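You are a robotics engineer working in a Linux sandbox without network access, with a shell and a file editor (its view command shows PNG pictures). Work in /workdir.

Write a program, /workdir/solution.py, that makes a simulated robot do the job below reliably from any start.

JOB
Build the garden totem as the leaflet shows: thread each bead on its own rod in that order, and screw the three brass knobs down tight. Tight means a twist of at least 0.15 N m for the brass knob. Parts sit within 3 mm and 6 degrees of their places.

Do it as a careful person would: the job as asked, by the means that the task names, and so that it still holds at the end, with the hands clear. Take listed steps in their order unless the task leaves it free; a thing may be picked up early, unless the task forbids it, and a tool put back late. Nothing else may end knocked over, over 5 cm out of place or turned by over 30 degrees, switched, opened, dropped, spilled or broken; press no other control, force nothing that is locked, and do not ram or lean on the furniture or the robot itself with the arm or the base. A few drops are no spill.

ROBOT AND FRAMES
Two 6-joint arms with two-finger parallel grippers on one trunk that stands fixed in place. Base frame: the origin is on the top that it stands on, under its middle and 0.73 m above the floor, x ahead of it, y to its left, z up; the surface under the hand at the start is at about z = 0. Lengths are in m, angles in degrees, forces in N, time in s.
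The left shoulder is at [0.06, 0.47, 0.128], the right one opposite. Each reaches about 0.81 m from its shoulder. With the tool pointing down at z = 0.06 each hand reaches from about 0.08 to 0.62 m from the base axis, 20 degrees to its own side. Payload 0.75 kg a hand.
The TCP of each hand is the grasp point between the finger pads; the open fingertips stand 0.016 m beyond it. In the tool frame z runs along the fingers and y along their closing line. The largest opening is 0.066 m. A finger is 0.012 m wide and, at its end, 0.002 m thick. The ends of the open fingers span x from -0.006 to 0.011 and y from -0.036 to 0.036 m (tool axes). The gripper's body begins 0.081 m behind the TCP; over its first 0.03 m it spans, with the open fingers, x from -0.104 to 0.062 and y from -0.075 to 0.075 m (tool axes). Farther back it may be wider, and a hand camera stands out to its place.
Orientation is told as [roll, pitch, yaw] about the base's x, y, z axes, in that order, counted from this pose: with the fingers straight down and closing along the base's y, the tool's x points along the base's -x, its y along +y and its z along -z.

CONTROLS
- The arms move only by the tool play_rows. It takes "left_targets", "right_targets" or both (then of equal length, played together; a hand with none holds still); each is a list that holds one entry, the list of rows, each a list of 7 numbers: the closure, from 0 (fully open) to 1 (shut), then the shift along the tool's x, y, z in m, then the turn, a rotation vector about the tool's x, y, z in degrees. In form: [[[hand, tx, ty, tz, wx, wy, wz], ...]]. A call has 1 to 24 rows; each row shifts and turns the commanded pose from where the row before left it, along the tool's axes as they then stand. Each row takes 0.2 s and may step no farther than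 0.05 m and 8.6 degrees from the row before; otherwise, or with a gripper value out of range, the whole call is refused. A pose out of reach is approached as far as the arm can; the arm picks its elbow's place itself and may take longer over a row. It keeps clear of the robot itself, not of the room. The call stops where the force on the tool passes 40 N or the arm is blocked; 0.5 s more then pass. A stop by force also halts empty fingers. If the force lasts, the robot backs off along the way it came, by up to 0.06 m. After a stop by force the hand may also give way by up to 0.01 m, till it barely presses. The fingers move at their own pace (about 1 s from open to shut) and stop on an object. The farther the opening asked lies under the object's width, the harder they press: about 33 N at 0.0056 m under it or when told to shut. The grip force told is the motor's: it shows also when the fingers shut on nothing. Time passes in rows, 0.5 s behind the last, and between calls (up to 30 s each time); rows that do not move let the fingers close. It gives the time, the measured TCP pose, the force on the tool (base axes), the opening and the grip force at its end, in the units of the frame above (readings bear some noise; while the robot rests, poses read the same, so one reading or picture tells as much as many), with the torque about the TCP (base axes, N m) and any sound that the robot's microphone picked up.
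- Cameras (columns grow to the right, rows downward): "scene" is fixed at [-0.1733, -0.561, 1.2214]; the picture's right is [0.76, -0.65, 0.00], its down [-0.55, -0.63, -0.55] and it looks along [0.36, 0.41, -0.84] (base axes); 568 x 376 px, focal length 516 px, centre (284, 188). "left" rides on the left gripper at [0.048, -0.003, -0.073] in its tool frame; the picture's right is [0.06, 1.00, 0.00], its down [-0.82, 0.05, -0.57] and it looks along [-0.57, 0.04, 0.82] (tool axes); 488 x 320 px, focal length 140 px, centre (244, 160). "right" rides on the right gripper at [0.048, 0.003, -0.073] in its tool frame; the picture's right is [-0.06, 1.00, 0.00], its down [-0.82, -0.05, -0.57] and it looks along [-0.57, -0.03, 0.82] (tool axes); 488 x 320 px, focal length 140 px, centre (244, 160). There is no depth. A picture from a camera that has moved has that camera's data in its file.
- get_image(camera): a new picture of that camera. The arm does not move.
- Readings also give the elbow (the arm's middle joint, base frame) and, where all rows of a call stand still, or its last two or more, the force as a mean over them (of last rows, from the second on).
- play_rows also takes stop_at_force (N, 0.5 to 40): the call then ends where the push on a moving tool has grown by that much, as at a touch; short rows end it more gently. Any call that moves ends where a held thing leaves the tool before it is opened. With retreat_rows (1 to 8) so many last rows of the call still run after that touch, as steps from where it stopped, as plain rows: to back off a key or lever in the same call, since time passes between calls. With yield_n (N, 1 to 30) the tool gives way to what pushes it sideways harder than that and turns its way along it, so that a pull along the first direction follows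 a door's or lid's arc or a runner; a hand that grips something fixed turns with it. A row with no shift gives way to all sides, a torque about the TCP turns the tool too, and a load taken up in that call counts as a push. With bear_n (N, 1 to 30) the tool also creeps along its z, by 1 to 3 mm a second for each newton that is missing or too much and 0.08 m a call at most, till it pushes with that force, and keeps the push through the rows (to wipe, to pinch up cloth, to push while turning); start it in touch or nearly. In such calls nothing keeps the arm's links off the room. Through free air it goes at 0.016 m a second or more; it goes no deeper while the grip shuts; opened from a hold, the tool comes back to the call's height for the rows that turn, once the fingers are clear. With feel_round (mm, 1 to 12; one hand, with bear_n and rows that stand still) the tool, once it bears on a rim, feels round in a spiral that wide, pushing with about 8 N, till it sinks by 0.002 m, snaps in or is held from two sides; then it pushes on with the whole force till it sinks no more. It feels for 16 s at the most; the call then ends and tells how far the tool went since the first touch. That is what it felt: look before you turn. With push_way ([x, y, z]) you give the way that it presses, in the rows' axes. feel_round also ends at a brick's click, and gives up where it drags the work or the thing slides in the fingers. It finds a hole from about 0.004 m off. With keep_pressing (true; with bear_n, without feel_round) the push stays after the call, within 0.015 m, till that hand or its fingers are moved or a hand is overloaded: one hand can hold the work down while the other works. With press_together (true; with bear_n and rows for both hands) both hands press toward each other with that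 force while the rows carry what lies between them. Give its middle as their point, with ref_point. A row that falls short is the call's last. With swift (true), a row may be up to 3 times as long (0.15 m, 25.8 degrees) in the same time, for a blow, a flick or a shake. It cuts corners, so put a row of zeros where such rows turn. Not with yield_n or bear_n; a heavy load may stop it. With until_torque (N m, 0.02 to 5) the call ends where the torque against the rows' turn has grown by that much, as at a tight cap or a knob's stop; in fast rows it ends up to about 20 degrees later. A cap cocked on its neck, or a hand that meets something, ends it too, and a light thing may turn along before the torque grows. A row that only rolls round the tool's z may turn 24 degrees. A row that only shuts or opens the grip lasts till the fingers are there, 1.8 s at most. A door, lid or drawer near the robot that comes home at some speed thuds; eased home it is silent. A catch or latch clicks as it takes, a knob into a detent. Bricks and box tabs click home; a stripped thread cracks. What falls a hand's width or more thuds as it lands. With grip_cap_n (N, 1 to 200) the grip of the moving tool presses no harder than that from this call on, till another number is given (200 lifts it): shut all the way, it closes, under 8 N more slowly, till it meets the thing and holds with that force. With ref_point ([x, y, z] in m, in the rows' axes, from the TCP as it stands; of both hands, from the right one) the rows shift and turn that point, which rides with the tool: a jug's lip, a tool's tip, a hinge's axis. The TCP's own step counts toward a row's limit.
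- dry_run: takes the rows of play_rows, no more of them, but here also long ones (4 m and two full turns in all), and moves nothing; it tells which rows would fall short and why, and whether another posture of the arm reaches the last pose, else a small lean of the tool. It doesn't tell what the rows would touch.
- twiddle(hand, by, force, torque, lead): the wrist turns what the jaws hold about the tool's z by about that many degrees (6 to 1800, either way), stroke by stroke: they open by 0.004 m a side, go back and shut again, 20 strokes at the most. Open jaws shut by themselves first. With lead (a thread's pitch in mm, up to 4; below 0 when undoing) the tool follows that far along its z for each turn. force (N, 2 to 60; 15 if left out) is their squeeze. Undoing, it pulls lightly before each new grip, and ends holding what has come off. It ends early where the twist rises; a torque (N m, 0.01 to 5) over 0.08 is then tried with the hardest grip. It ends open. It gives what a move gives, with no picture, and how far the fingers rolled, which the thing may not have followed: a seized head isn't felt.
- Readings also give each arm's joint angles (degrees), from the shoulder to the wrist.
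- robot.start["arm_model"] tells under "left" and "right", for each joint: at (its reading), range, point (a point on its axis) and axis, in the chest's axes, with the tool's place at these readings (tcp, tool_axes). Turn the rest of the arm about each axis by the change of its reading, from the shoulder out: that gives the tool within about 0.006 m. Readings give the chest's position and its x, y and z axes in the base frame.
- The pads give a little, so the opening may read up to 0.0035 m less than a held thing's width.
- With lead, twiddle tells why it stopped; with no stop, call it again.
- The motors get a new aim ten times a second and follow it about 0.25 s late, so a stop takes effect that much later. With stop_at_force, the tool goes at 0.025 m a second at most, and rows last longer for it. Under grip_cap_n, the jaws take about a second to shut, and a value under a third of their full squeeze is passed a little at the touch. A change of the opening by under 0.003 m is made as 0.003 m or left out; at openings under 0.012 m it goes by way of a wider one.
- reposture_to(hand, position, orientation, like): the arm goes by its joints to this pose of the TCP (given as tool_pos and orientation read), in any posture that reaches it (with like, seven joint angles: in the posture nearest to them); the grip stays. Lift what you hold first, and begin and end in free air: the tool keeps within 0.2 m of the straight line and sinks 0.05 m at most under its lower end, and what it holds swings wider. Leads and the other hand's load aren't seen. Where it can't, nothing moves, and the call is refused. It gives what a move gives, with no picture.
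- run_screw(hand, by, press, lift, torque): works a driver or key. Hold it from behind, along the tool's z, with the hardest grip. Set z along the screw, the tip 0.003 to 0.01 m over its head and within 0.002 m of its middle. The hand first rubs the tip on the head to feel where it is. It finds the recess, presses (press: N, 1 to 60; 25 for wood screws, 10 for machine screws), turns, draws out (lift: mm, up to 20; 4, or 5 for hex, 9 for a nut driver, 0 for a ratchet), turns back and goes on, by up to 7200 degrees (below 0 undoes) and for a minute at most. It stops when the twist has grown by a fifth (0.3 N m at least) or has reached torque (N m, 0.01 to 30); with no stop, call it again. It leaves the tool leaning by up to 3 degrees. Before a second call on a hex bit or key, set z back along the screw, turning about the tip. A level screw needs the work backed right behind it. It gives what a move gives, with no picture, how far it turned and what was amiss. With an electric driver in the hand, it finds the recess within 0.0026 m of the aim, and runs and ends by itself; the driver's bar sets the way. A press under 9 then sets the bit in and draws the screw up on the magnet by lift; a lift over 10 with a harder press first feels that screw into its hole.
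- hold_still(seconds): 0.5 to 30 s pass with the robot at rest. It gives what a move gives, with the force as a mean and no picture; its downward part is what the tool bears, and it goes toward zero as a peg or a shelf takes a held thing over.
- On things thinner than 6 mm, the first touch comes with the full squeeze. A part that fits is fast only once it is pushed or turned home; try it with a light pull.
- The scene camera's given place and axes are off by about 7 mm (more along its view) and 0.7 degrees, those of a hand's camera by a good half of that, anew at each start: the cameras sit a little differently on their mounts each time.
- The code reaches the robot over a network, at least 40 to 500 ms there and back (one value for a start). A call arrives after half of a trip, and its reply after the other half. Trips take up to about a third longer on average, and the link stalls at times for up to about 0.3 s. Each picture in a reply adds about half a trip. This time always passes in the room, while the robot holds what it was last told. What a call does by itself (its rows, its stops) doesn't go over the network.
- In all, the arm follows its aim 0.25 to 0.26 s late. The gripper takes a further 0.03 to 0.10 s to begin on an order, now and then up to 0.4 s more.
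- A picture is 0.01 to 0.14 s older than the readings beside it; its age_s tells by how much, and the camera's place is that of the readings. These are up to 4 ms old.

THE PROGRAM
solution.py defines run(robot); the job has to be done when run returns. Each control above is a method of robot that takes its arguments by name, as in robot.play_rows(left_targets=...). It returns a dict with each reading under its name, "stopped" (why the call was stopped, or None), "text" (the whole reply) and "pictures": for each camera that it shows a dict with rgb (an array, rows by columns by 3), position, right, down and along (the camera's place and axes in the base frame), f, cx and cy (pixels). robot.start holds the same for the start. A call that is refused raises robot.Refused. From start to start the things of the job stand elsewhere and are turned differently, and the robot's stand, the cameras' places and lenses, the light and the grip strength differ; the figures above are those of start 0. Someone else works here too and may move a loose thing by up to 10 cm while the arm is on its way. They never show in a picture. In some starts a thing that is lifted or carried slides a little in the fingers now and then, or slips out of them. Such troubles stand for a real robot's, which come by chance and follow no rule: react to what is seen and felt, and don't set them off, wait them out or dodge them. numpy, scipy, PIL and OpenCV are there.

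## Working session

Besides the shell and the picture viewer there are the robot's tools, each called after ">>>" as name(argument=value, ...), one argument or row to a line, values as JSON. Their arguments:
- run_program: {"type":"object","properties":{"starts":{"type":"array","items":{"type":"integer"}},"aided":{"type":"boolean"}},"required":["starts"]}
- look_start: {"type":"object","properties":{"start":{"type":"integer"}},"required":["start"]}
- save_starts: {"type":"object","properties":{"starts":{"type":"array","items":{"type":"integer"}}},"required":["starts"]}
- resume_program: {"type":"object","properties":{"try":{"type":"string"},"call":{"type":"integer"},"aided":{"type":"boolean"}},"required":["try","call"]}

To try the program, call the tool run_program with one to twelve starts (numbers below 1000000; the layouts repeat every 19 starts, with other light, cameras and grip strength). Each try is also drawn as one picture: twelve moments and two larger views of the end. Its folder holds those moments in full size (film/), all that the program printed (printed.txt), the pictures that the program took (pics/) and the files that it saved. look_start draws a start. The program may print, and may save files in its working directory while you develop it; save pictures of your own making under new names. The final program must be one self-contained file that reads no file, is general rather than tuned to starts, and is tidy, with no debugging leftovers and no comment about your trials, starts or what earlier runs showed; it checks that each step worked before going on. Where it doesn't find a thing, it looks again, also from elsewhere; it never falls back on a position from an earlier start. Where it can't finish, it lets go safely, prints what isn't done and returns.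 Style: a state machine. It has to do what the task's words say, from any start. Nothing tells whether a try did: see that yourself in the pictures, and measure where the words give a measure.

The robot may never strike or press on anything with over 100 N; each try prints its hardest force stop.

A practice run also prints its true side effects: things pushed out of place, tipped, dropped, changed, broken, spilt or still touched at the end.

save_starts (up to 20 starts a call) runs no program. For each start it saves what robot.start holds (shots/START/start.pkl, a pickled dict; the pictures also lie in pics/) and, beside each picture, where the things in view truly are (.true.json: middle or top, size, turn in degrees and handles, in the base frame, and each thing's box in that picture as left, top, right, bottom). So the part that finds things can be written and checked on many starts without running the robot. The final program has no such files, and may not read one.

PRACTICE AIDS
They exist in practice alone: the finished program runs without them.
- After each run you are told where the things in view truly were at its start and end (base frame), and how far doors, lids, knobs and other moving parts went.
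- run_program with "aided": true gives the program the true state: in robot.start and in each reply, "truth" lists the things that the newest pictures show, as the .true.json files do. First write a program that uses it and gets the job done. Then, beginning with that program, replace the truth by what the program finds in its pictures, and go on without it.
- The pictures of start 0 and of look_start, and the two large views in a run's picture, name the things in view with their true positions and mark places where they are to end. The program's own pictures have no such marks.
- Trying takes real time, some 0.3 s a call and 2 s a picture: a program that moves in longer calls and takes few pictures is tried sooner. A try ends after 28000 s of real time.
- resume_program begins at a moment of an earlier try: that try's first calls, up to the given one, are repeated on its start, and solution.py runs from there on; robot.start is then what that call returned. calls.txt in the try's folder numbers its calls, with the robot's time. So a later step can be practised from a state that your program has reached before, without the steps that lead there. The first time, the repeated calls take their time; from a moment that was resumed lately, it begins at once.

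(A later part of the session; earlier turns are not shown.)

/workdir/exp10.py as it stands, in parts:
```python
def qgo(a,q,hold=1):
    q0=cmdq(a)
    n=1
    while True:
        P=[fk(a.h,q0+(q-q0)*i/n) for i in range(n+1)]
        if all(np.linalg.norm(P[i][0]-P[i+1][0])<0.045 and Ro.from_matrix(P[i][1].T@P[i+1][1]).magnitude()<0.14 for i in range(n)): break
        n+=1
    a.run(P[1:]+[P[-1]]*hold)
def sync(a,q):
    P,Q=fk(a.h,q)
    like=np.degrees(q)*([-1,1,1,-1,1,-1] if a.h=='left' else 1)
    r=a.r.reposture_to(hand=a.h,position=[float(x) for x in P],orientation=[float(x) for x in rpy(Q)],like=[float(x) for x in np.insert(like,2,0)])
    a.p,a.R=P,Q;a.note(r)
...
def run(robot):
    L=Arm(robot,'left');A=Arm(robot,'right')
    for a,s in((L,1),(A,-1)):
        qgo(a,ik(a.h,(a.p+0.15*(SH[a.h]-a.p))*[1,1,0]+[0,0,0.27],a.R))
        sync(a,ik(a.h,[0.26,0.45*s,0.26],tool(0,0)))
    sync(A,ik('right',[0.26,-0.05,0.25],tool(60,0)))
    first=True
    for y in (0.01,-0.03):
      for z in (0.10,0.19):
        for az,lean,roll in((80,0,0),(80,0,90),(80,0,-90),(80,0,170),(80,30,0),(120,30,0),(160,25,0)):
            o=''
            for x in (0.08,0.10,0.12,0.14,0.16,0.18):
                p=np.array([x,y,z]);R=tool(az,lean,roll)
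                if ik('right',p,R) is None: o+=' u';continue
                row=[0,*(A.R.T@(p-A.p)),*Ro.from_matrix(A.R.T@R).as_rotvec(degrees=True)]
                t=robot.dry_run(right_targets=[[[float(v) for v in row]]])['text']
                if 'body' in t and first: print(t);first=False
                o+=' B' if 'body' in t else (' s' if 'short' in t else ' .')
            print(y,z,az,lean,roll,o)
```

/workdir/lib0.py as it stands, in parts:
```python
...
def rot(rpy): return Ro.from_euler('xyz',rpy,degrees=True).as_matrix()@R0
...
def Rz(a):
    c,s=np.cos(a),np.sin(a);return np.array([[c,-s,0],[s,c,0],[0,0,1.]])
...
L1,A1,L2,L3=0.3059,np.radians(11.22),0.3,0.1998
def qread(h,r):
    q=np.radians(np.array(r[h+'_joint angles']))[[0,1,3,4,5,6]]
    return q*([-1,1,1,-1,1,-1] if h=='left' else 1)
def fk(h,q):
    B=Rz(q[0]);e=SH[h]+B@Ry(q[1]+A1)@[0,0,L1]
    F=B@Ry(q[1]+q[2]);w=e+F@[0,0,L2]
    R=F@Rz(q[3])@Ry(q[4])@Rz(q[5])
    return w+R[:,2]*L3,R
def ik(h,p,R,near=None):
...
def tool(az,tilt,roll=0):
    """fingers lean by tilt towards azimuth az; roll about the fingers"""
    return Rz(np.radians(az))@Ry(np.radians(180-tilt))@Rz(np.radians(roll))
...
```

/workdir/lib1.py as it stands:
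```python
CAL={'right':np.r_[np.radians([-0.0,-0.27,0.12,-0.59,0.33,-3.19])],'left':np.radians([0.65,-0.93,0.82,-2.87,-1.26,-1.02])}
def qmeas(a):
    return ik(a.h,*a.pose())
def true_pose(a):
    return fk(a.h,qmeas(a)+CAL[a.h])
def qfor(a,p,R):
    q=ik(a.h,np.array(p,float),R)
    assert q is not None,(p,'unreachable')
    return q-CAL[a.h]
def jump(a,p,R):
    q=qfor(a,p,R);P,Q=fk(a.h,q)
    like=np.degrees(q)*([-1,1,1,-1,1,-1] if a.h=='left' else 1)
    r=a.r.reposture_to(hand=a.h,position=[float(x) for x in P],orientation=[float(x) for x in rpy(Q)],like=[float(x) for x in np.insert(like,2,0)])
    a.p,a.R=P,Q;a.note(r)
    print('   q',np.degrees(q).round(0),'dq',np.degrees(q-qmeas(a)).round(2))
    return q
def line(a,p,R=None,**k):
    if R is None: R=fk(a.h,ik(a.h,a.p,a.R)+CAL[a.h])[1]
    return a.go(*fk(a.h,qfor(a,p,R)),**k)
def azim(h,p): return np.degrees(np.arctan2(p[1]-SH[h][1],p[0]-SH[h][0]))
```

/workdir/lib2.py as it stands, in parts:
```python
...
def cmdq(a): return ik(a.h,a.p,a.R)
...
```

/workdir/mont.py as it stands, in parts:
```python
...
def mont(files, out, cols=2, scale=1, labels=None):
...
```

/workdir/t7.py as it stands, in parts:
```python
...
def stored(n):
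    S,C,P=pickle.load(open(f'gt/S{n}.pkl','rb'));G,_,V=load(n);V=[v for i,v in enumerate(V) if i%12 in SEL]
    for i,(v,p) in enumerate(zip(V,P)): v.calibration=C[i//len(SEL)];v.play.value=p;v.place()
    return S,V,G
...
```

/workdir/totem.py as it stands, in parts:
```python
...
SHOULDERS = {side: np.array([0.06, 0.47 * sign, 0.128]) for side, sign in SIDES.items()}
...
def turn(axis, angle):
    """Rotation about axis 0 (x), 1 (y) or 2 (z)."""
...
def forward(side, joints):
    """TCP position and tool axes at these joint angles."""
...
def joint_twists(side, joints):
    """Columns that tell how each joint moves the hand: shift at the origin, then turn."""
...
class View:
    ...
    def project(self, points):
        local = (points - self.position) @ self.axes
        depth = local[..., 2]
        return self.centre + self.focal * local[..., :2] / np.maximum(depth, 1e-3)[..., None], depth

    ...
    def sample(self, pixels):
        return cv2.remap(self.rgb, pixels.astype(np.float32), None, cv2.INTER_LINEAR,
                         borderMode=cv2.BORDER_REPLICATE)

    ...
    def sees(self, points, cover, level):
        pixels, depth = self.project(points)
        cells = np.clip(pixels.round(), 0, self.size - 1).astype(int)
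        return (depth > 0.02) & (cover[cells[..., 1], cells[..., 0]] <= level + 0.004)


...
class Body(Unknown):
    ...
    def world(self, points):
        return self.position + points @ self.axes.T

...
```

```bash
cd /workdir && cat > fric2.py <<'EOF'
from lib0 import *
import glob
import totem as T
def load(side,q):
    # generic gravity load: point masses at elbow, wrist and hand
    J=T.joint_twists(side,q);p,R=T.forward(side,q)
    wrist=p-R[:,2]*T.HAND
    elbow=T.SHOULDERS[side]+T.UPPER_ARM*(T.turn(2,q[0])@T.turn(1,q[1]+T.ELBOW_OFFSET))[:,2]
    g=np.zeros(6)
    for pt,m,n in((elbow,M[0],2),(wrist,M[1],3),(p-R[:,2]*0.11-R[:,0]*M[3],M[2],6)):
        g[:n]-=m*(J[2]+np.cross(J[3:].T,pt)[:,2])[:n]
    return g/0.3
M=[0.4,0.1,0.5,0.01]
for f in sorted(glob.glob('runs/012*/log.pkl')):
    L=pickle.load(open(f,'rb'))
    for h in ['left','right']:
        Q=[];C=[]
        for r in L[1:]:
            if 'cmd' in r and r['cmd'][0]==h:
                q=ik(h,np.array(r[h+'_tool_pos']),rot(r[h+'_orientation']));c=ik(h,*r['cmd'][1:])
                Q.append(q);C.append(c)
        Q=np.array(Q)[1:];C=np.array(C)[1:];d=np.degrees(np.diff(Q,axis=0));lag=np.degrees(C-Q)[1:];Q=Q[1:]
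        G=np.array([load(h,q) for q in Q])
        o=''
        for j in range(6):
            m=abs(d[:,j])>0.3;s=np.sign(d[:,j]);g=G[:,j]
            A=np.stack([np.ones(len(d)),s]+([g,abs(g)*s] if j in(1,2,3,4) else []),1);x=np.linalg.lstsq(A[m],lag[m,j],rcond=None)[0]
            e=lag[:,j]-A@x
            same=m[1:]&m[:-1]&(s[1:]==s[:-1]);opp=m[1:]&m[:-1]&(s[1:]!=s[:-1])
            o+=f" |{' '.join('%.2f'%v for v in x)} s{e[m].std():.2f} {np.corrcoef(e[1:][same],e[:-1][same])[0,1]:.1f} {np.corrcoef(e[1:][opp],e[:-1][opp])[0,1]:.1f}"
        print(f[-12:-8],h[0],o)
print(G.min(0),G.max(0))
for f in glob.glob('runs/013*/log.pkl'):
    L=[r for r in pickle.load(open(f,'rb')) if 'cmd' in r]
    if len(L)>60:
        Q=np.degrees([ik('right',np.array(r['right_tool_pos']),rot(r['right_orientation'])) for r in L]);C=np.degrees([ik('right',*r['cmd'][1:]) for r in L])
        for j in range(3): print(j,'dq',np.diff(Q[:,j]).round(2).tolist(),'\nlag',(C-Q)[1:,j].round(2).tolist())
EOF
python fric2.py
```

```text
rt19 l  |-0.02 0.12 s0.12 0.3 0.3 |-0.26 0.54 -0.90 0.63 s0.17 0.0 0.6 |2.25 1.00 -4.39 -0.98 s0.31 0.7 0.4 |-0.00 0.15 0.72 3.77 s0.16 0.1 -0.3 |-0.02 0.23 -0.29 -0.37 s0.21 0.0 0.3 |-0.10 0.19 s0.22 0.4 -0.0
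rt19 r  |0.05 0.17 s0.11 -0.0 0.1 |-0.21 0.60 -1.01 0.54 s0.33 -0.2 0.3 |0.37 1.24 -1.08 -1.25 s0.36 -0.0 0.4 |0.01 0.18 -3.20 -0.92 s0.16 -0.1 -0.3 |0.04 0.25 -3.23 -0.51 s0.25 0.0 0.2 |0.11 0.15 s0.22 -0.5 -0.1
rt27 l  |-0.05 0.16 s0.12 -0.0 0.4 |-0.14 0.47 -0.94 0.45 s0.16 0.4 -0.3 |1.21 0.39 -2.76 0.04 s0.31 0.3 0.6 |0.02 0.12 -1.49 1.41 s0.14 -0.1 0.1 |0.05 0.22 -0.61 -0.16 s0.19 -0.5 0.4 |-0.09 0.16 s0.22 0.0 0.0
rt27 r  |0.08 0.18 s0.11 0.8 0.3 |-0.18 0.41 -0.98 0.61 s0.19 -0.4 -0.2 |-1.11 0.87 1.23 -0.65 s0.29 0.1 -0.0 |-0.00 0.12 -2.52 0.83 s0.15 0.5 0.0 |0.09 0.19 -3.57 1.55 s0.22 -0.4 0.3 |0.14 0.17 s0.20 0.2 0.3
rt36 l  |-0.03 0.12 s0.16 -0.1 0.1 |-0.12 0.45 -0.89 0.65 s0.31 0.3 0.8 |2.05 1.60 -4.24 -1.83 s0.63 0.4 0.8 |0.02 0.13 -2.23 1.46 s0.17 -0.2 -0.3 |-0.04 0.34 1.05 -2.29 s0.38 0.6 0.3 |-0.10 0.24 s0.25 0.3 0.0
rt36 r  |-0.01 0.11 s0.20 0.4 0.4 |-0.22 0.53 -0.97 0.58 s0.35 -0.2 0.5 |0.39 0.58 -1.19 -0.39 s0.50 0.7 0.1 |0.04 0.15 -4.83 -1.51 s0.17 -0.3 -0.3 |-0.03 0.31 -0.88 -1.44 s0.31 -0.8 0.3 |0.03 0.16 s0.25 0.3 0.3
[ 0.      0.3169  0.5562 -0.0742 -0.0137 -0.0016] [0.     1.3795 0.6931 0.0826 0.1085 0.0007]
```

```bash
cd /workdir && ls runs/01[3-8]*/*.pkl; cat > fric3.py <<'EOF'
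from lib0 import *
import glob
f=sorted(glob.glob('runs/012*/log.pkl'))[1]
L=pickle.load(open(f,'rb'))
h='right'
R=[r for r in L[1:] if 'cmd' in r and r['cmd'][0]==h]
Q=np.degrees([ik(h,np.array(r[h+'_tool_pos']),rot(r[h+'_orientation'])) for r in R]);C=np.degrees([ik(h,*r['cmd'][1:]) for r in R])
J=np.degrees([qread(h,r) for r in R])
for i in range(1,len(Q)):
    if i<28 or i>56: print(Q[i,:3].round(0),(Q[i]-Q[i-1])[:3].round(1),(C[i]-Q[i])[:3].round(2),(C[i]-J[i])[:3].round(1),'R' if 'out of reach' in R[i]['text'] else '')
for f in glob.glob('runs/01[3-8]*/log.pkl'):
    L=[r for r in pickle.load(open(f,'rb')) if 'cmd' in r]
    print(f,len(L))
    if len(L)>60 and len(L)<75:
        Q=np.degrees([ik('right',np.array(r['right_tool_pos']),rot(r['right_orientation'])) for r in L]);C=np.degrees([ik('right',*r['cmd'][1:]) for r in L])
        for j in range(3): print(j,'dq',np.diff(Q[:,j]).round(2).tolist(),'\nlag',(C-Q)[1:,j].round(2).tolist())
EOF
python fric3.py
```

```text
runs/014_start3/log.pkl
runs/015_start3/log.pkl
runs/016_start3/log.pkl
runs/017_start3/log.pkl
runs/018_start3/log.pkl
[  6. -28. 111.] [-57.9 -49.   56.5] [-0.03 -1.14  0.22] [ 0.  -1.1  0.2] 
[ 46. -24. 113.] [40.6  4.5  1.6] [0.36 0.15 0.21] [0.3 0.1 0.3] 
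[27.  2. 88.] [-19.1  26.  -25.1] [-0.01  0.15 -0.94] [ 0.1  0.1 -1. ] 
[48. 25. 50.] [ 20.9  23.1 -38.2] [ 0.11 -0.22 -0.77] [ 0.2 -0.2 -0.9] 
[61. 15. 67.] [ 13.3 -10.1  17.5] [ 0.16 -2.13 -0.23] [ 0.2 -2.1 -0.3] 
[69. -9. 99.] [  7.1 -24.   32.2] [-0.03 -1.78 -0.03] [ 0.  -1.8  0. ] 
[ 38. -23. 121.] [-30.2 -14.   21.1] [-0.13 -1.19 -0.2 ] [-0.2 -1.2 -0.2] 
[31.  8. 80.] [ -6.8  31.  -40.3] [-0.11 -0.1  -0.95] [-0.1 -0.1 -0.9] 
[52. 27. 48.] [ 20.3  19.3 -32. ] [ 0.13 -0.03 -1.23] [ 0.1 -0.1 -1. ] 
[50. 27. 53.] [-1.6 -0.5  4.7] [-0.11 -2.4  -0.3 ] [-0.1 -2.4 -0.4] 
[ 30. -12. 118.] [-20.2 -38.5  65.1] [-0.05 -1.48 -0.15] [-0.  -1.5 -0.2] 
[ 56. -19. 133.] [25.7 -7.4 14.7] [ 0.51 -1.29  0.25] [ 0.5 -1.3  0.3] 
[ 51. -23. 132.] [-5.1 -4.5 -0.3] [-0.2  -1.05 -0.73] [-0.2 -1.  -0.7] 
[ 32. -23. 129.] [-18.4   0.3  -3.3] [ 0.   -0.36 -0.75] [-0.  -0.3 -0.8] 
[ 31. -22. 127.] [-1.5  1.5 -1.9] [ 0.04  0.36 -1.09] [ 0.1  0.4 -1.1] 
[ 33. -21. 131.] [2.7 0.3 3.3] [0.33 0.05 0.02] [0.3 0.1 0. ] 
[ 33. -23. 128.] [-0.3 -1.9 -2.8] [ 0.04 -1.52 -0.66] [ 0.1 -1.5 -0.6] 
[ 31. -21. 127.] [-2.4  2.  -0.9] [ 0.06 -0.03 -0.66] [ 0.1 -0.  -0.7] 
[ 33. -21. 130.] [ 2.  -0.   2.9] [ 0.46 -0.9  -0.  ] [ 0.5 -0.9 -0.1] 
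[ 33. -25. 127.] [ 0.6 -3.3 -2.5] [ 0.49 -1.07 -1.04] [ 0.5 -1.1 -1.1] 
[ 31. -25. 130.] [-2.6  0.1  3.2] [ 0.06 -1.15  0.17] [-0.  -1.1  0.2] 
[ 33. -22. 128.] [ 2.1  2.3 -2.5] [ 0.31  0.1  -0.9 ] [ 0.3  0.1 -0.9] 
[ 33. -24. 130.] [ 0.1 -1.4  1.7] [ 0.21 -1.16  0.05] [ 0.2 -1.2  0. ] 
[ 33. -24. 128.] [ 0.1 -0.2 -1.7] [ 0.15 -1.   -0.86] [ 0.2 -1.  -0.8] 
[ 33. -24. 128.] [-0.  -0.  -0.3] [ 0.19 -0.98 -0.56] [ 0.2 -1.  -0.6] 
[ 12.   5. 106.] [-20.5  29.  -21.3] [-0.11 -0.21 -0.76] [-0.2 -0.2 -0.8] 
[ 11.   5. 107.] [-1.  -0.   0.4] [-0.   -1.53  0.14] [ 0.  -1.5  0.1] 
[59. 29. 39.] [ 0.1  2.3 -2.3] [ 0.25 -0.22 -0.83] [ 0.2 -0.2 -0.8] 
[58. 29. 40.] [-0.2 -0.7  2. ] [-0.14 -3.    0.73] [-0.2 -3.1  0.9] 
[59. 29. 39.] [ 0.3  0.7 -1.9] [ 0.14 -0.13 -0.87] [ 0.1 -0.3 -0.6] 
[56. 30. 42.] [-2.8  0.3  3.6] [-0.1  -0.45 -0.11] [-0.1 -0.4 -0.2] 
[56. 30. 42.] [-0.  -0.   0.2] [-0.05 -0.44 -0.3 ] [-0.1 -0.5 -0.3] 
[65. 29. 46.] [ 8.6 -0.3  3.1] [ 0.27 -0.77  0.56] [ 0.3 -0.8  0.6] 
[65. 29. 45.] [ 0.9 -0.  -0.3] [ 0.3  -2.05 -0.51] [ 0.3 -2.1 -0.4] 
[64. 31. 49.] [-1.9  1.7  3.3] [-0.16 -0.26 -0.33] [-0.1 -0.2 -0.3] 
[66. 32. 48.] [ 2.6  0.6 -0.5] [ 0.24 -0.86  0.17] [ 0.3 -0.9  0.2] 
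[64. 32. 45.] [-2.6  0.1 -3.4] [-0.13 -0.99 -0.79] [-0.1 -1.1 -0.6] 
[66. 29. 48.] [ 2.5 -2.6  3.4] [ 0.32 -2.77  0.22] [ 0.4 -2.8  0.4] 
[66. 30. 46.] [-0.1  1.  -2.3] [-0.18 -0.22 -1.04] [-0.2 -0.3 -0.9] 
[64. 30. 46.] [-1.8  0.  -0.1] [-0.13 -0.26 -0.95] [-0.1 -0.3 -0.8] 
[66. 30. 45.] [ 1.5 -0.2 -0.4] [ 0.21 -2.75 -0.58] [ 0.2 -2.8 -0.4] 
[66. 31. 48.] [0.6 1.3 2.2] [ 0.19 -0.5   0.74] [ 0.2 -0.5  0.7] 
[64. 30. 48.] [-2.2 -1.5  0.2] [-0.01 -2.53 -0.36] [-0.  -2.6 -0.2] 
[64. 30. 48.] [ 0.  -0.1  0. ] [-0.02 -2.45 -0.38] [-0.  -2.5 -0.3] 
[  6. -28. 107.] [-58.  -57.5  59.5] [-0.31 -0.99  0.  ] [-0.3 -1.  -0. ] 
runs/014_start3/log.pkl 68
0 dq [0.0, 0.03, 0.08, 0.09, 0.23, -0.01, 0.07, -0.01, 0.14, 0.13, -0.01, 0.07, 0.04, 0.04, 0.07, 0.32, -0.05, 0.02, -0.16, 0.04, -0.15, -0.1, -0.02, -0.03, -0.15, -0.21, 0.01, -0.06, -0.12, -0.01, -0.15, -0.02, -0.12, -0.04, -0.05, -0.08, -0.1, -0.02, -0.07, 0.03, -0.03, 0.15, -0.02, 0.08, -0.01, 0.14, 0.1, 0.22, 1.46, -1.36, 1.36, -1.32, 1.41, -1.36, 0.16, -0.28, 0.57, -0.55, 0.12, -0.22, -0.05, -0.01, -0.01, 0.0, -0.01, -0.03, -0.01] 
lag [0.1, 0.15, 0.15, 0.13, -0.02, 0.07, 0.09, 0.17, 0.11, 0.06, 0.15, 0.17, 0.21, 0.25, 0.27, 0.03, -0.01, -0.1, -0.02, -0.15, -0.07, -0.06, -0.11, -0.17, -0.1, 0.03, -0.06, -0.08, -0.04, -0.11, -0.05, -0.1, -0.06, -0.1, -0.13, -0.12, -0.1, -0.16, -0.02, 0.03, 0.14, 0.07, 0.18, 0.18, 0.27, 0.21, 0.19, 0.06, 0.19, -0.05, 0.19, -0.09, 0.1, -0.15, 0.34, -0.02, 0.05, -0.04, 0.47, 0.05, 0.11, 0.12, 0.12, 0.12, 0.13, 0.16, 0.17]
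1 dq [-0.01, -0.07, 0.03, 0.03, -0.07, 0.05, -0.02, 0.04, 0.07, 0.3, 0.31, 0.29, 0.19, 0.42, 0.33, 0.01, 0.01, 0.0, 0.06, -0.05, 0.04, -0.08, 0.05, -0.05, -0.01, -0.08, -0.24, -0.54, -0.16, -0.23, -0.28, -0.19, -0.52, -0.22, -0.05, -0.24, -0.36, -0.28, -0.04, 0.01, -0.05, 0.04, -0.04, 0.02, -0.09, 0.09, 0.34, -0.01, 5.23, -2.71, 2.79, -2.84, 2.56, -2.96, 0.02, 0.01, 0.04, -0.01, -0.02, -0.05, 0.02, -0.05, -0.02, -0.04, -0.13, -0.2, -0.13] 
lag [-1.92, -1.6, -1.38, -1.16, -0.84, -0.64, -0.37, -0.16, 0.03, -0.02, -0.08, -0.12, -0.06, -0.23, -0.31, -0.08, -0.33, -0.59, -0.9, -1.1, -1.39, -1.56, -1.86, -2.07, -2.31, -2.48, -2.49, -2.2, -2.28, -2.31, -2.28, -2.34, -2.07, -2.1, -2.3, -2.31, -2.2, -2.17, -1.88, -1.64, -1.34, -1.13, -0.84, -0.61, -0.27, -0.11, -0.2, 0.06, -0.17, -2.46, -0.25, -2.4, 0.03, -2.0, -0.02, -2.03, -0.06, -2.05, -0.04, -1.98, -2.01, -1.95, -1.94, -1.9, -1.77, -1.56, -1.43]
2 dq [0.65, 0.15, -0.09, 0.06, 0.24, 0.24, 0.05, 0.23, 0.31, 0.02, 0.14, -0.11, 0.14, 0.06, -0.02, 0.44, 0.09, -0.02, -0.04, -0.13, -0.22, -0.09, -0.11, -0.15, -0.4, -0.03, -0.19, -0.11, -0.03, -0.03, -0.1, -0.22, -0.1, -0.07, -0.22, -0.27, -0.02, -0.07, -0.01, -0.09, 0.1, -0.08, 0.2, 0.08, 0.42, -0.01, 0.02, 0.21, 2.85, -2.38, 2.04, -2.16, 2.6, -1.77, 0.35, -0.4, 0.19, -0.45, 0.54, -0.37, -0.08, -0.0, -0.07, -0.02, -0.22, 0.05, -0.03] 
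lag [-0.38, -0.37, -0.14, -0.05, -0.13, -0.22, -0.12, -0.2, -0.36, -0.23, -0.22, 0.04, 0.05, 0.14, 0.31, 0.02, -0.22, -0.35, -0.46, -0.48, -0.4, -0.46, -0.51, -0.51, -0.26, -0.38, -0.34, -0.38, -0.5, -0.62, -0.67, -0.59, -0.65, -0.72, -0.65, -0.53, -0.65, -0.73, -0.58, -0.34, -0.3, -0.07, -0.12, -0.05, -0.32, -0.16, -0.03, -0.1, 0.05, -0.57, 0.39, -0.45, -0.05, -1.28, -0.43, -1.23, -0.22, -0.97, -0.31, -1.14, -1.05, -1.05, -0.98, -0.96, -0.74, -0.79, -0.76]
runs/016_start3/log.pkl 17
runs/018_start3/log.pkl 43
runs/017_start3/log.pkl 22
runs/015_start3/log.pkl 33
```

```bash
cd /workdir && python - <<'EOF'
s=open('exp10.py').read()
s=s[:s.index("    sync(A,ik('right',[0.26,-0.05")]
s+='''    def ok(p,R):
        row=[0,*(A.R.T@(p-A.p)),*Ro.from_matrix(A.R.T@R).as_rotvec(degrees=True)]
        t=robot.dry_run(right_targets=[[[float(v) for v in row]]])['text']
        return 'body' not in t,'short' in t
    for y in (0.03,-0.03,-0.08,-0.14,-0.2,-0.26,-0.32):
        sync(A,ik('right',[0.28,y-0.03,0.24],tool(60,0)))
        o=[]
        for z,az,lean in((0.03,60,0),(0.20,60,0),(0.03,0,40),(0.03,180,30)):
            R=tool(az,lean)@Rz(np.pi if az==180 else 0);off=R[:,2]*L3*[1,1,0]
            lo,hi=0.04,0.232
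            for k in range(6):
                x=(lo+hi)/2;a,sh=ok(np.array([x,y,z])+off,R)
                if a: hi=x;last=sh
                else: lo=x
            o.append((round(hi,3),'s' if last else ''))
        print(y,o)
'''
open('exp11.py','w').write(s)
EOF
cat lib0.py lib1.py lib2.py exp11.py > solution.py
cat > t14.py <<'EOF'
from t7 import *
ims=[]
for n in (0,5,7,12,13,14,17,18):
    S,V,G=stored(n)
    pts=np.stack([*np.meshgrid(np.linspace(0.32,-0.04,180),np.linspace(0.23,-0.23,230),indexing='ij'),np.zeros((180,230))],-1)
    W=S.leaflet.world(pts)
    v=max(V,key=lambda v:v.sees(W,v.bare,0).mean()/np.linalg.norm(v.position-S.leaflet.world(np.array([0.1,0,0])))**0.5)
    im=np.clip(v.sample(v.project(W)[0]),0,255).astype(np.uint8)
    im=cv2.resize(im,None,fx=1.6,fy=1.6,interpolation=cv2.INTER_CUBIC)
    cv2.rectangle(im,(int(10*1.6),int(11.5*1.6)),(int(220*1.6),int(160*1.6)),(255,0,0),1)
    ims.append(im)
mont(ims,'v/m.png',4,1,[str(n) for n in (0,5,7,12,13,14,17,18)])
EOF
python t14.py
```

```text
(no output)
```

>>> run_program(
  starts=[26],
)

```text
start 26: the program ran to its end; ended at 46 s after 179 calls; force stops 0; side effects: none; picture: runs/020_start26/film.png
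truly, at the start (base frame, m): totem base middle [0.204, 0.024, 0.1], turned -170.0 degrees; disc bead middle [0.3, 0.349, 0.021], turned 90.0 degrees; round bead middle [0.242, -0.358, 0.026], turned 109.0 degrees; tapered bead middle [0.149, -0.247, 0.018], turned -171.0 degrees; disc bead middle [0.418, 0.38, 0.021], turned -131.0 degrees; barrel bead middle [0.18, 0.185, 0.025], turned 60.0 degrees; barrel bead middle [0.228, 0.244, 0.025], turned -18.0 degrees; disc bead middle [0.374, -0.138, 0.021], turned 124.0 degrees; round bead middle [0.37, -0.348, 0.026], turned -155.0 degrees; tapered bead middle [0.198, 0.356, 0.024], turned -79.0 degrees; disc bead middle [0.39, -0.279, 0.021], turned 89.0 degrees; round bead middle [0.282, -0.24, 0.026], turned 116.0 degrees; round bead middle [0.303, 0.242, 0.026], turned -177.0 degrees; disc bead middle [0.3, 0.185, 0.021], turned 90.0 degrees; tapered bead middle [0.251, -0.154, 0.024], turned 44.0 degrees; barrel bead middle [0.3, -0.319, 0.025], turned 90.0 degrees
truly, at the end (base frame, m): totem base middle [0.204, 0.024, 0.1], turned -170.0 degrees; disc bead middle [0.3, 0.349, 0.021], turned 90.0 degrees; round bead middle [0.242, -0.358, 0.026], turned 109.0 degrees; tapered bead middle [0.149, -0.247, 0.018], turned -171.0 degrees; disc bead middle [0.418, 0.38, 0.021], turned -131.0 degrees; barrel bead middle [0.18, 0.185, 0.025], turned 60.0 degrees; barrel bead middle [0.228, 0.244, 0.025], turned -18.0 degrees; disc bead middle [0.374, -0.138, 0.021], turned 124.0 degrees; round bead middle [0.37, -0.348, 0.026], turned -155.0 degrees; tapered bead middle [0.198, 0.356, 0.024], turned -79.0 degrees; disc bead middle [0.39, -0.279, 0.021], turned 89.0 degrees; round bead middle [0.282, -0.24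, 0.026], turned 116.0 degrees; round bead middle [0.303, 0.242, 0.026], turned -177.0 degrees; disc bead middle [0.3, 0.185, 0.021], turned 90.0 degrees; tapered bead middle [0.251, -0.154, 0.024], turned 44.0 degrees; barrel bead middle [0.3, -0.319, 0.025], turned 90.0 degrees
0.03 [(0.175, ''), (0.178, ''), (0.178, ''), (0.178, '')]
-0.03 [(0.163, ''), (0.163, ''), (0.163, ''), (0.166, '')]
-0.08 [(0.151, ''), (0.151, ''), (0.151, ''), (0.151, '')]
-0.14 [(0.136, ''), (0.136, ''), (0.139, ''), (0.136, '')]
-0.2 [(0.121, ''), (0.121, ''), (0.124, ''), (0.124, '')]
-0.26 [(0.106, ''), (0.106, ''), (0.109, ''), (0.109, '')]
-0.32 [(0.094, ''), (0.094, ''), (0.094, ''), (0.226, '')]
```

View /workdir/v/m.png

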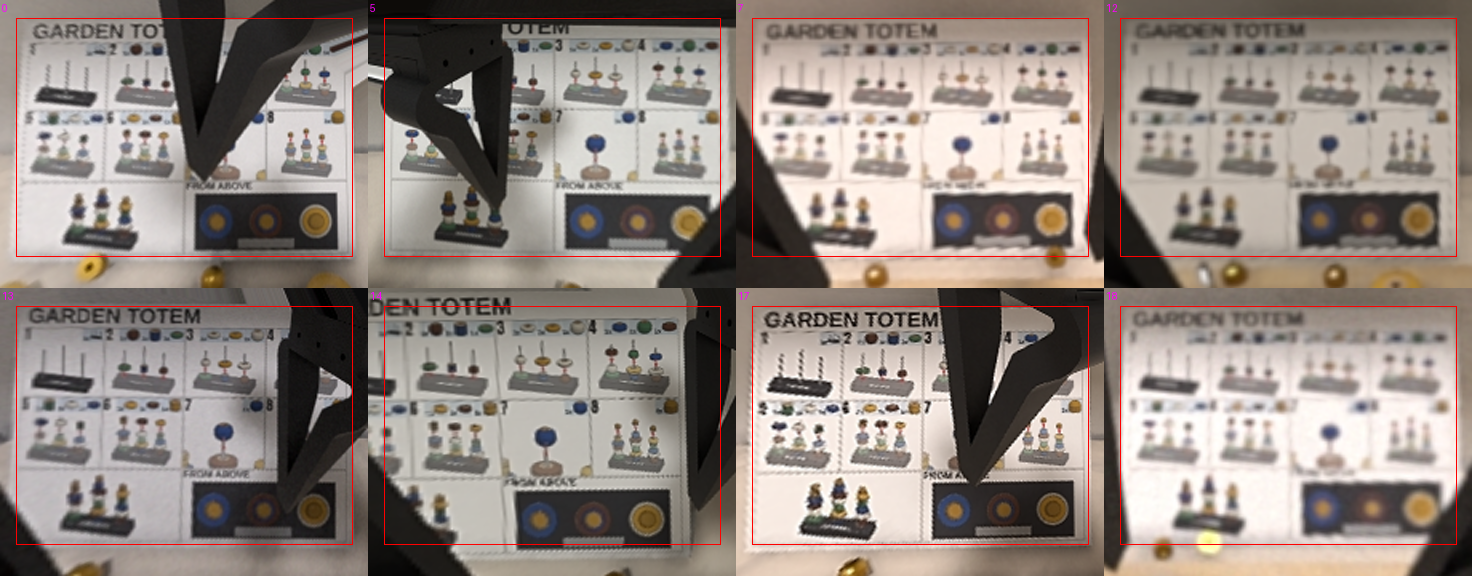

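```bash
cd /workdir && for r in 011 015 016 017; do echo == $r; cut -c1-260 runs/${r}_start3/printed.txt | tail -n 22; done
```

```text
== 011
right cmd [ 0.3099 -0.0641  0.2078] err mm [  0.9   2.2 -21.7] deg [-2.4  1.5  0.3] F [4.1, 5.9, 1.4] gap 0.0245 12.4 t 47.4 None []
   tline err [ 0.6  0.5 -7.3] [-0.04 -0.63 -0.39  0.16  0.36 -0.07]
   settle 0 [-0.04 -0.63 -0.39  0.16  0.36 -0.07] [-0.6 -0.4  7.3]
right cmd [ 0.3105 -0.0638  0.2194] err mm [  0.9   0.6 -26.9] deg [-3.   1.5 -0.3] F [0.5, -0.4, -2.7] gap 0.0245 12.8 t 48.5 None []
   settle 1 [ 0.13  0.08 -0.29  0.1   0.27 -0.  ] [-1.2  0.9  0.9]
right cmd [ 0.309  -0.0591  0.2015] err mm [ 0.7 -2.4 -6.4] deg [-0.9  0.3  0.1] F [-3.0, -4.9, -3.1] gap 0.0245 12.3 t 49.6 None []
     truth [('totem', 0.31, 0.015, 0.101, -90.0, 0), ('brass', 0.517, 0.011, 0.012, 160.0, 125)]
right cmd [ 0.309  -0.0591  0.2015] err mm [  2.7   1.4 -18.2] deg [-0.1 -0.1  0. ] F [4.3, 6.0, 11.9] gap 0.0245 12.1 t 52.3 None []
     truth [('totem', 0.31, 0.015, 0.101, -90.0, 0), ('brass', 0.517, 0.011, 0.012, 160.0, 125)]
[ 0.3125 -0.0603  0.1849]
right cmd [ 0.309  -0.0591  0.2015] err mm [ 0.4 -0.8  1.8] deg [  -0.3    2.3 -171.6] F [-1.2, -0.4, -0.3] gap 0.0 25.5 t 120.5 the grip shut on nothing ['fingers rolled: 151.0', 'strokes: 3', 'stopped: the grip shut on nothing']
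     truth [('totem', 0.311, 0.014, 0.101, -90.0, 0), ('brass', 0.517, 0.011, 0.012, 160.0, 125)]
[ 0.3102 -0.0626  0.2049] [0.09, -0.03, 0.02]
right cmd [ 0.309  -0.0591  0.2015] err mm [ 0.5 -0.9  1.9] deg [  -0.3    2.3 -171.7] F [0.4, -0.6, -1.2] gap 0.0 26.3 t 123.1 the jaws are shut, and hold nothing ['fingers rolled: 0.0', 'strokes: 0', 'stopped: the jaws are shut, and hold nothing']
     truth [('totem', 0.311, 0.014, 0.101, -90.0, 0), ('brass', 0.517, 0.011, 0.012, 160.0, 125)]
[ 0.3103 -0.0627  0.205 ] [0.04, -0.02, 0.0]
right cmd [ 0.309  -0.0591  0.2015] err mm [ 0.6 -0.9  1.9] deg [  -0.3    2.3 -171.7] F [-1.0, -0.3, -1.4] gap 0.0 25.6 t 125.6 the jaws are shut, and hold nothing ['fingers rolled: 0.0', 'strokes: 0', 'stopped: the jaws are shut, and hold nothing']
     truth [('totem', 0.311, 0.014, 0.101, -90.0, 0), ('brass', 0.517, 0.011, 0.012, 160.0, 125)]
[ 0.3104 -0.0627  0.205 ] [0.05, -0.02, -0.01]
right cmd [ 0.309  -0.0591  0.2015] err mm [ 0.6 -1.   1.9] deg [  -0.3    2.3 -171.7] F [-0.1, -1.3, -0.5] gap 0.0 25.8 t 128.2 the jaws are shut, and hold nothing ['fingers rolled: 0.0', 'strokes: 0', 'stopped: the jaws are shut, and hold nothing']
     truth [('totem', 0.311, 0.014, 0.101, -90.0, 0), ('brass', 0.517, 0.011, 0.012, 160.0, 125)]
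[ 0.3104 -0.0628  0.205 ] [0.05, -0.01, -0.04]
== 015
start 52.3 [ 0.3124 -0.0605  0.1849] q6 3.0 gap 0.0245 12.4 F [3.9, 6.1, 10.5] T [-0.13, 0.09, 0.01] None []
turn 54.8 [ 0.3149 -0.0677  0.1825] q6 149.0 gap 0.0245 12.3 F [-1.4, -7.3, 5.9] T [-0.18, -0.02, 0.05] None []
turn 64.7 [ 0.313  -0.0645  0.1788] q6 148.0 gap 0.0245 16.6 F [-1.7, -4.7, 0.7] T [0.05, 0.02, 0.05] None []
turn 74.3 [ 0.313  -0.0627  0.1774] q6 149.0 gap 0.0245 13.0 F [1.4, -0.5, 1.9] T [-0.09, 0.14, 0.01] None []
turn 84.1 [ 0.3124 -0.0633  0.1745] q6 149.0 gap 0.0241 12.3 F [0.5, -1.2, 2.0] T [0.08, -0.04, 0.05] None []
turn 93.7 [ 0.3123 -0.0628  0.172 ] q6 148.0 gap 0.0245 12.0 F [2.0, 0.1, 0.4] T [-0.06, 0.07, 0.03] None []
turn 103.0 [ 0.3126 -0.0637  0.1714] q6 148.0 gap 0.0245 12.6 F [-0.8, -5.1, 0.8] T [0.04, -0.05, 0.04] None []
turn 112.1 [ 0.3126 -0.063   0.17  ] q6 148.0 gap 0.0245 12.6 F [0.0, -2.1, 0.3] T [0.05, 0.03, 0.01] None []
turn 122.4 [ 0.3123 -0.0628  0.1672] q6 149.0 gap 0.0227 12.9 F [1.3, -0.3, 0.3] T [-0.02, 0.03, 0.1] None []
turn 129.9 [ 0.3111 -0.0629  0.1667] q6 -122.0 gap 0.0223 13.9 F [-1.7, -2.1, 0.3] T [0.09, -0.03, -0.12] stopped in row 3 (right hand): the torque grew by the amount asked; the commanded pose is now the measured one ['stopped in row 3 (right hand): the torque
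== 016
turn 137.1 [ 0.3128 -0.063   0.1645] q6 -113.0 gap 0.0216 31.9 F [0.1, -0.2, 0.4] T [-0.07, 0.04, 0.22] None []
[(0.312, 0.017, 0.101, -89.0)]
turn 138.0 [ 0.3129 -0.063   0.1644] q6 -111.0 gap 0.0216 31.5 F [1.3, -0.1, 1.1] T [-0.12, 0.03, 0.2] None []
[(0.312, 0.017, 0.101, -89.0)]
turn 138.9 [ 0.313  -0.0631  0.1643] q6 -109.0 gap 0.0216 31.4 F [2.0, 0.7, 0.9] T [-0.15, 0.04, 0.2] None []
[(0.312, 0.017, 0.101, -89.0)]
turn 139.8 [ 0.3132 -0.0634  0.1643] q6 -107.0 gap 0.0216 31.3 F [-1.0, -2.4, 1.1] T [0.06, 0.01, 0.26] None []
[(0.312, 0.017, 0.101, -89.0)]
turn 140.8 [ 0.3132 -0.0634  0.1643] q6 -105.0 gap 0.0212 30.8 F [-0.2, -1.1, -0.6] T [-0.07, 0.02, 0.21] None []
[(0.312, 0.017, 0.101, -89.0)]
turn 141.7 [ 0.3135 -0.0636  0.1642] q6 -100.0 gap 0.0212 30.8 F [0.0, -0.6, -0.1] T [-0.11, -0.01, 0.26] None []
[(0.312, 0.017, 0.101, -89.0)]
turn 142.6 [ 0.3131 -0.0636  0.1641] q6 -95.0 gap 0.0212 30.4 F [-2.1, -2.3, 0.1] T [0.11, -0.12, 0.25] None []
[(0.312, 0.017, 0.101, -89.0)]
turn 143.6 [ 0.3134 -0.0638  0.1639] q6 -90.0 gap 0.0212 30.2 F [-1.5, -2.9, -0.6] T [0.04, -0.05, 0.28] None []
[(0.312, 0.017, 0.101, -89.0)]
turn 144.5 [ 0.3134 -0.0642  0.1632] q6 -85.0 gap 0.0212 30.4 F [1.3, 1.7, 4.2] T [-0.17, 0.12, 0.28] None []
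[(0.312, 0.017, 0.101, -89.0)]
turn 145.4 [ 0.313  -0.0641  0.1633] q6 -80.0 gap 0.0212 30.4 F [-1.4, -4.6, -0.4] T [0.1, -0.05, 0.33] None []
[(0.312, 0.018, 0.101, -90.0)]
turn 146.3 [ 0.3133 -0.0644  0.1632] q6 -75.0 gap 0.0212 30.8 F [-0.6, -2.7, 0.8] T [0.06, 0.0, 0.24] None []
[(0.312, 0.018, 0.101, -90.0)]
== 017
turn 152.7 [ 0.3124 -0.064   0.1743] q6 -95.0 gap 0.0238 33.1 F [-1.2, -1.1, -2.3] T [0.24, -0.12, 0.23] None []
     [('to', 0.312, 0.017, 0.101, -90.0)] 16
turn 154.7 [ 0.3125 -0.0641  0.1743] q6 -85.0 gap 0.0238 32.9 F [-1.4, -1.2, -0.6] T [0.13, -0.14, 0.25] None []
     [('to', 0.312, 0.017, 0.101, -90.0)] 16
turn 156.7 [ 0.314  -0.0676  0.1743] q6 -64.0 gap 0.023 33.0 F [0.1, -3.4, 0.4] T [-0.05, -0.07, 0.15] None []
     [('to', 0.312, 0.018, 0.101, -90.0)] 16
turn 158.8 [ 0.3147 -0.068   0.1744] q6 -44.0 gap 0.0209 33.0 F [-0.2, -2.9, 0.1] T [-0.1, -0.02, 0.15] None []
     [('to', 0.314, 0.022, 0.101, -90.0)] 16
turn 160.8 [ 0.3154 -0.0688  0.1743] q6 -48.0 gap 0.0202 33.4 F [1.4, -3.0, 0.5] T [-0.11, 0.03, 0.01] None []
     [('to', 0.313, 0.022, 0.101, -90.0)] 16
turn 162.9 [ 0.317 -0.071  0.175] q6 -53.0 gap 0.0108 32.7 F [0.1, -4.8, 0.2] T [-0.08, -0.01, -0.02] None []
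     [('to', 0.312, 0.025, 0.101, -91.0)] 16
turn 164.8 [ 0.319  -0.0713  0.1759] q6 -58.0 gap 0.0 23.2 F [-0.9, -0.5, 0.4] T [0.06, -0.11, -0.01] stopped in row 3 (right hand): the held thing left the tool; the commanded pose is now the measured one ['stopped in row 3 (right hand): the held thing left t
     [('to', 0.312, 0.026, 0.101, -92.0)] 16
turn 166.8 [ 0.3187 -0.0719  0.1763] q6 -68.0 gap 0.0 24.0 F [-3.5, -4.7, -2.4] T [0.06, -0.06, -0.02] None []
     [('to', 0.312, 0.026, 0.101, -92.0)] 16
turn 168.8 [ 0.3213 -0.0717  0.1764] q6 -88.0 gap 0.0 23.5 F [1.3, 0.2, -0.3] T [0.1, -0.03, -0.05] None []
     [('to', 0.312, 0.026, 0.101, -92.0)] 16
turn 170.8 [ 0.3221 -0.0725  0.1766] q6 -108.0 gap 0.0 23.5 F [1.2, -1.0, -0.1] T [0.08, -0.04, -0.02] None []
     [('to', 0.312, 0.026, 0.101, -92.0)] 16
turn 172.9 [ 0.3215 -0.0718  0.1765] q6 -128.0 gap 0.0 23.5 F [0.9, -0.4, 0.4] T [0.02, -0.05, -0.03] None []
     [('to', 0.312, 0.026, 0.101, -92.0)] 16
```

```bash
cd /workdir && python - <<'EOF'
import pickle,glob,re,collections
C=collections.Counter();ex={}
for f in glob.glob('runs/0*/log.pkl'):
    if not re.search('runs/0(0[4-7]|09_start2[3-5]|1[1-8])',f): continue
    for r in pickle.load(open(f,'rb')):
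        for l in r.get('text','').split('\n'):
            if not l.startswith(('left_','right_','chest','time')):
                k=re.sub(r'[-\d.]+','#',l)[:230];C[k]+=1;ex[k]=(l[:330],r.get('stopped'))
for k,n in C.most_common(22): print(n,ex[k][0],'|',str(ex[k][1])[:30])
L=pickle.load(open('runs/015_start3/log.pkl','rb'))
print([(r['right_finger_gap']) for r in L if 'cmd' in r][:8], [k for k in L[0]])
EOF
```

```text
515 right joints allow a turn about the tool's z of: [140.0, -200.0] | None
254 left joints allow a turn about the tool's z of: [200.0, -150.0] | None
221 taken | None
5 fingers rolled: 126.0 | the grip shut on nothing
5 strokes: 2 | the grip shut on nothing
3 left hand out of reach, approached as far as the arm can: row 5 (row 5: the arm would meet the robot's body; short by 0.014 m and 7.0 degrees) | None
3 right hand out of reach, approached as far as the arm can: row 5 (row 5: the arm would meet the robot's body; short by 0.015 m and 7.0 degrees) | None
3 stopped: the jaws are shut, and hold nothing | the jaws are shut, and hold no
2 stopped: the grip shut on nothing | the grip shut on nothing
1 heard: thud | None
1 stopped in row 3 (right hand): the held thing left the tool; the commanded pose is now the measured one | stopped in row 3 (right hand):
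1 stopped in row 3 (right hand): the torque grew by the amount asked; the commanded pose is now the measured one | stopped in row 3 (right hand):
[0.0245, 0.0331, 0.0331, 0.0245, 0.0245, 0.0331, 0.0331, 0.0245] ['stopped', 'text', 'time', 'left_tool_pos', 'left_orientation', 'left_wrist_force', 'left_torque', 'left_finger_gap', 'left_gripper_force', 'left_joint angles', 'left_elbow', 'right_tool_pos', 'right_orientation', 'right_wrist_force', 'right_torque', 'right_finger_gap', 'right_gripper_force', 'right_joint angles', 'right_elbow', "right joints allow a turn about the tool's z of", 'chest position', 'chest axes', 'truth', 'pictures', 'cmd']
```

```bash
cd /workdir && df -h /workdir | tail -1 && python - <<'EOF'
s=open('exp10.py').read()
s=s[:s.index("    sync(A,ik('right',[0.26,-0.05")]
s+='''    def ok(q):
        q0=cmdq(A);P=[fk('right',q0+(q-q0)*i/12) for i in range(13)]
        rows=[[0,*(a[1].T@(b[0]-a[0])),*Ro.from_matrix(a[1].T@b[1]).as_rotvec(degrees=True)] for a,b in zip(P,P[1:])]
        t=robot.dry_run(right_targets=[[[float(v) for v in r] for r in rows]])['text']
        return 'B' if 'body' in t else 's' if 'short' in t else '.'
    sync(A,np.radians([40,10,60,0,100,0]))
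    for q5 in (80,100,110,118,124):
        print(q5,[ok(np.radians([40,10,60,0,q5,q6])) for q6 in (-172,-150,-120,90,120,135,150,172)])
    for q3 in (12,14,17,20,24):
        print('q3',q3,ok(np.radians([50,45,q3,0,115,0])))
    for q3 in (140,150,160):
        print('q3',q3,[ok(np.radians([30,q2,q3,0,q5,0])) for q2,q5 in ((-20,50),(-35,70),(-35,100),(-10,30))])
    print('waist',[ok(np.radians([q1,10,60,0,100,0])) for q1 in (-80,-60,-40,75,76.5,77.5)])
    sync(A,np.radians([30,40,35,0,105,0]))
    for q3 in (30,26,23,21,19,17,19,21,23,26):
        q=np.radians([30,57-q3/2,q3,0,123-q3/2,0]);qgo(A,q);print(q3,np.degrees(q-qmeas(A)).round(2),np.degrees(q-qread('right',A.last)).round(2),'reach' in A.last['text'],A.last['time'])
'''
open('exp12.py','w').write(s)
EOF
cat lib0.py lib1.py lib2.py exp12.py > solution.py
```

```text
/dev/vda        252G  2.4G   79G   3% /
```

>>> run_program(
  starts=[27],
)

```text
start 27: the program ran to its end; ended at 22 s after 79 calls; force stops 0; side effects: none; picture: runs/021_start27/film.png
truly, at the start (base frame, m): totem base middle [0.31, 0.065, 0.101], turned -90.0 degrees; disc bead middle [0.314, 0.388, 0.021], turned -144.0 degrees; round bead middle [0.169, -0.202, 0.014], turned 170.0 degrees; tapered bead middle [0.183, -0.315, 0.012], turned 138.0 degrees; disc bead middle [0.456, 0.37, 0.021], turned -53.0 degrees; barrel bead middle [0.212, 0.198, 0.025], turned -24.0 degrees; barrel bead middle [0.218, 0.347, 0.025], turned 3.0 degrees; disc bead middle [0.41, -0.083, 0.021], turned -25.0 degrees; round bead middle [0.26, -0.105, 0.026], turned 90.0 degrees; tapered bead middle [0.226, 0.423, 0.024], turned 150.0 degrees; disc bead middle [0.327, -0.309, 0.021], turned -14.0 degrees; round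 bead middle [0.318, -0.126, 0.026], turned 175.0 degrees; round bead middle [0.35, 0.317, 0.026], turned 90.0 degrees; disc bead middle [0.35, 0.235, 0.021], turned 90.0 degrees; tapered bead middle [0.436, -0.261, 0.024], turned 88.0 degrees; barrel bead middle [0.364, -0.195, 0.025], turned -114.0 degrees
truly, at the end (base frame, m): totem base middle [0.31, 0.065, 0.101], turned -90.0 degrees; disc bead middle [0.314, 0.388, 0.021], turned -144.0 degrees; round bead middle [0.169, -0.202, 0.014], turned 170.0 degrees; tapered bead middle [0.183, -0.315, 0.012], turned 138.0 degrees; disc bead middle [0.456, 0.37, 0.021], turned -53.0 degrees; barrel bead middle [0.212, 0.198, 0.025], turned -24.0 degrees; barrel bead middle [0.218, 0.347, 0.025], turned 3.0 degrees; disc bead middle [0.41, -0.083, 0.021], turned -25.0 degrees; round bead middle [0.26, -0.105, 0.026], turned 90.0 degrees; tapered bead middle [0.226, 0.423, 0.024], turned 150.0 degrees; disc bead middle [0.327, -0.309, 0.021], turned -14.0 degrees; round bead middle [0.318, -0.126, 0.026], turned 175.0 degrees; round bead middle [0.35, 0.317, 0.026], turned 90.0 degrees; disc bead middle [0.35, 0.235, 0.021], turned 90.0 degrees; tapered bead middle [0.436, -0.261, 0.024], turned 88.0 degrees; barrel bead middle [0.364, -0.195, 0.025], turned -114.0 degrees
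80 ['.', '.', '.', '.', '.', '.', '.', '.']
100 ['.', '.', '.', '.', '.', '.', '.', '.']
110 ['.', '.', '.', '.', '.', '.', '.', '.']
118 ['.', '.', '.', '.', '.', '.', '.', '.']
124 ['.', '.', '.', '.', '.', '.', '.', '.']
q3 12 .
q3 14 .
q3 17 .
q3 20 .
q3 24 .
q3 140 ['.', '.', '.', '.']
q3 150 ['.', '.', 'B', '.']
q3 160 ['B', 'B', 'B', 'B']
waist ['B', '.', '.', '.', '.', 'B']
30 [-0.14 -0.5  -0.48 -0.   -0.03 -0.14] [-0.2 -0.5 -0.4  0.  -0.1 -0.1] False 13.6
26 [-0.15 -0.02 -1.4  -0.    0.42 -0.15] [-0.1 -0.1 -1.2  0.   0.3 -0.1] False 14.5
23 [-0.16 -0.47 -0.57 -0.    0.03 -0.16] [-0.1 -0.5 -0.5  0.   0.  -0.1] False 15.5
21 [-0.12 -0.71  0.34 -0.   -0.33 -0.12] [-0.1 -0.6  0.1  0.  -0.2  0. ] False 16.4
19 [-0.13 -0.74  0.05 -0.   -0.21 -0.13] [-0.1 -0.7  0.   0.  -0.3  0. ] False 17.4
17 [-0.13 -0.15 -1.17 -0.    0.32 -0.13] [-0.1  0.1 -1.7  0.   0.6  0. ] False 18.4
19 [-0.12 -1.2   0.93 -0.   -0.73 -0.12] [-0.1 -0.9  0.3  0.  -0.4  0. ] False 19.3
21 [-0.1  -1.29  1.   -0.   -0.82 -0.1 ] [-0.1 -1.2  0.8  0.  -0.8  0. ] False 20.3
23 [-0.11 -1.65  0.61 -0.   -0.56 -0.11] [-0.1 -1.6  0.5  0.  -0.5  0. ] False 21.2
26 [-0.08 -2.39  0.22 -0.   -0.43 -0.08] [-0.1 -2.4  0.2  0.  -0.4  0. ] False 22.2
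```

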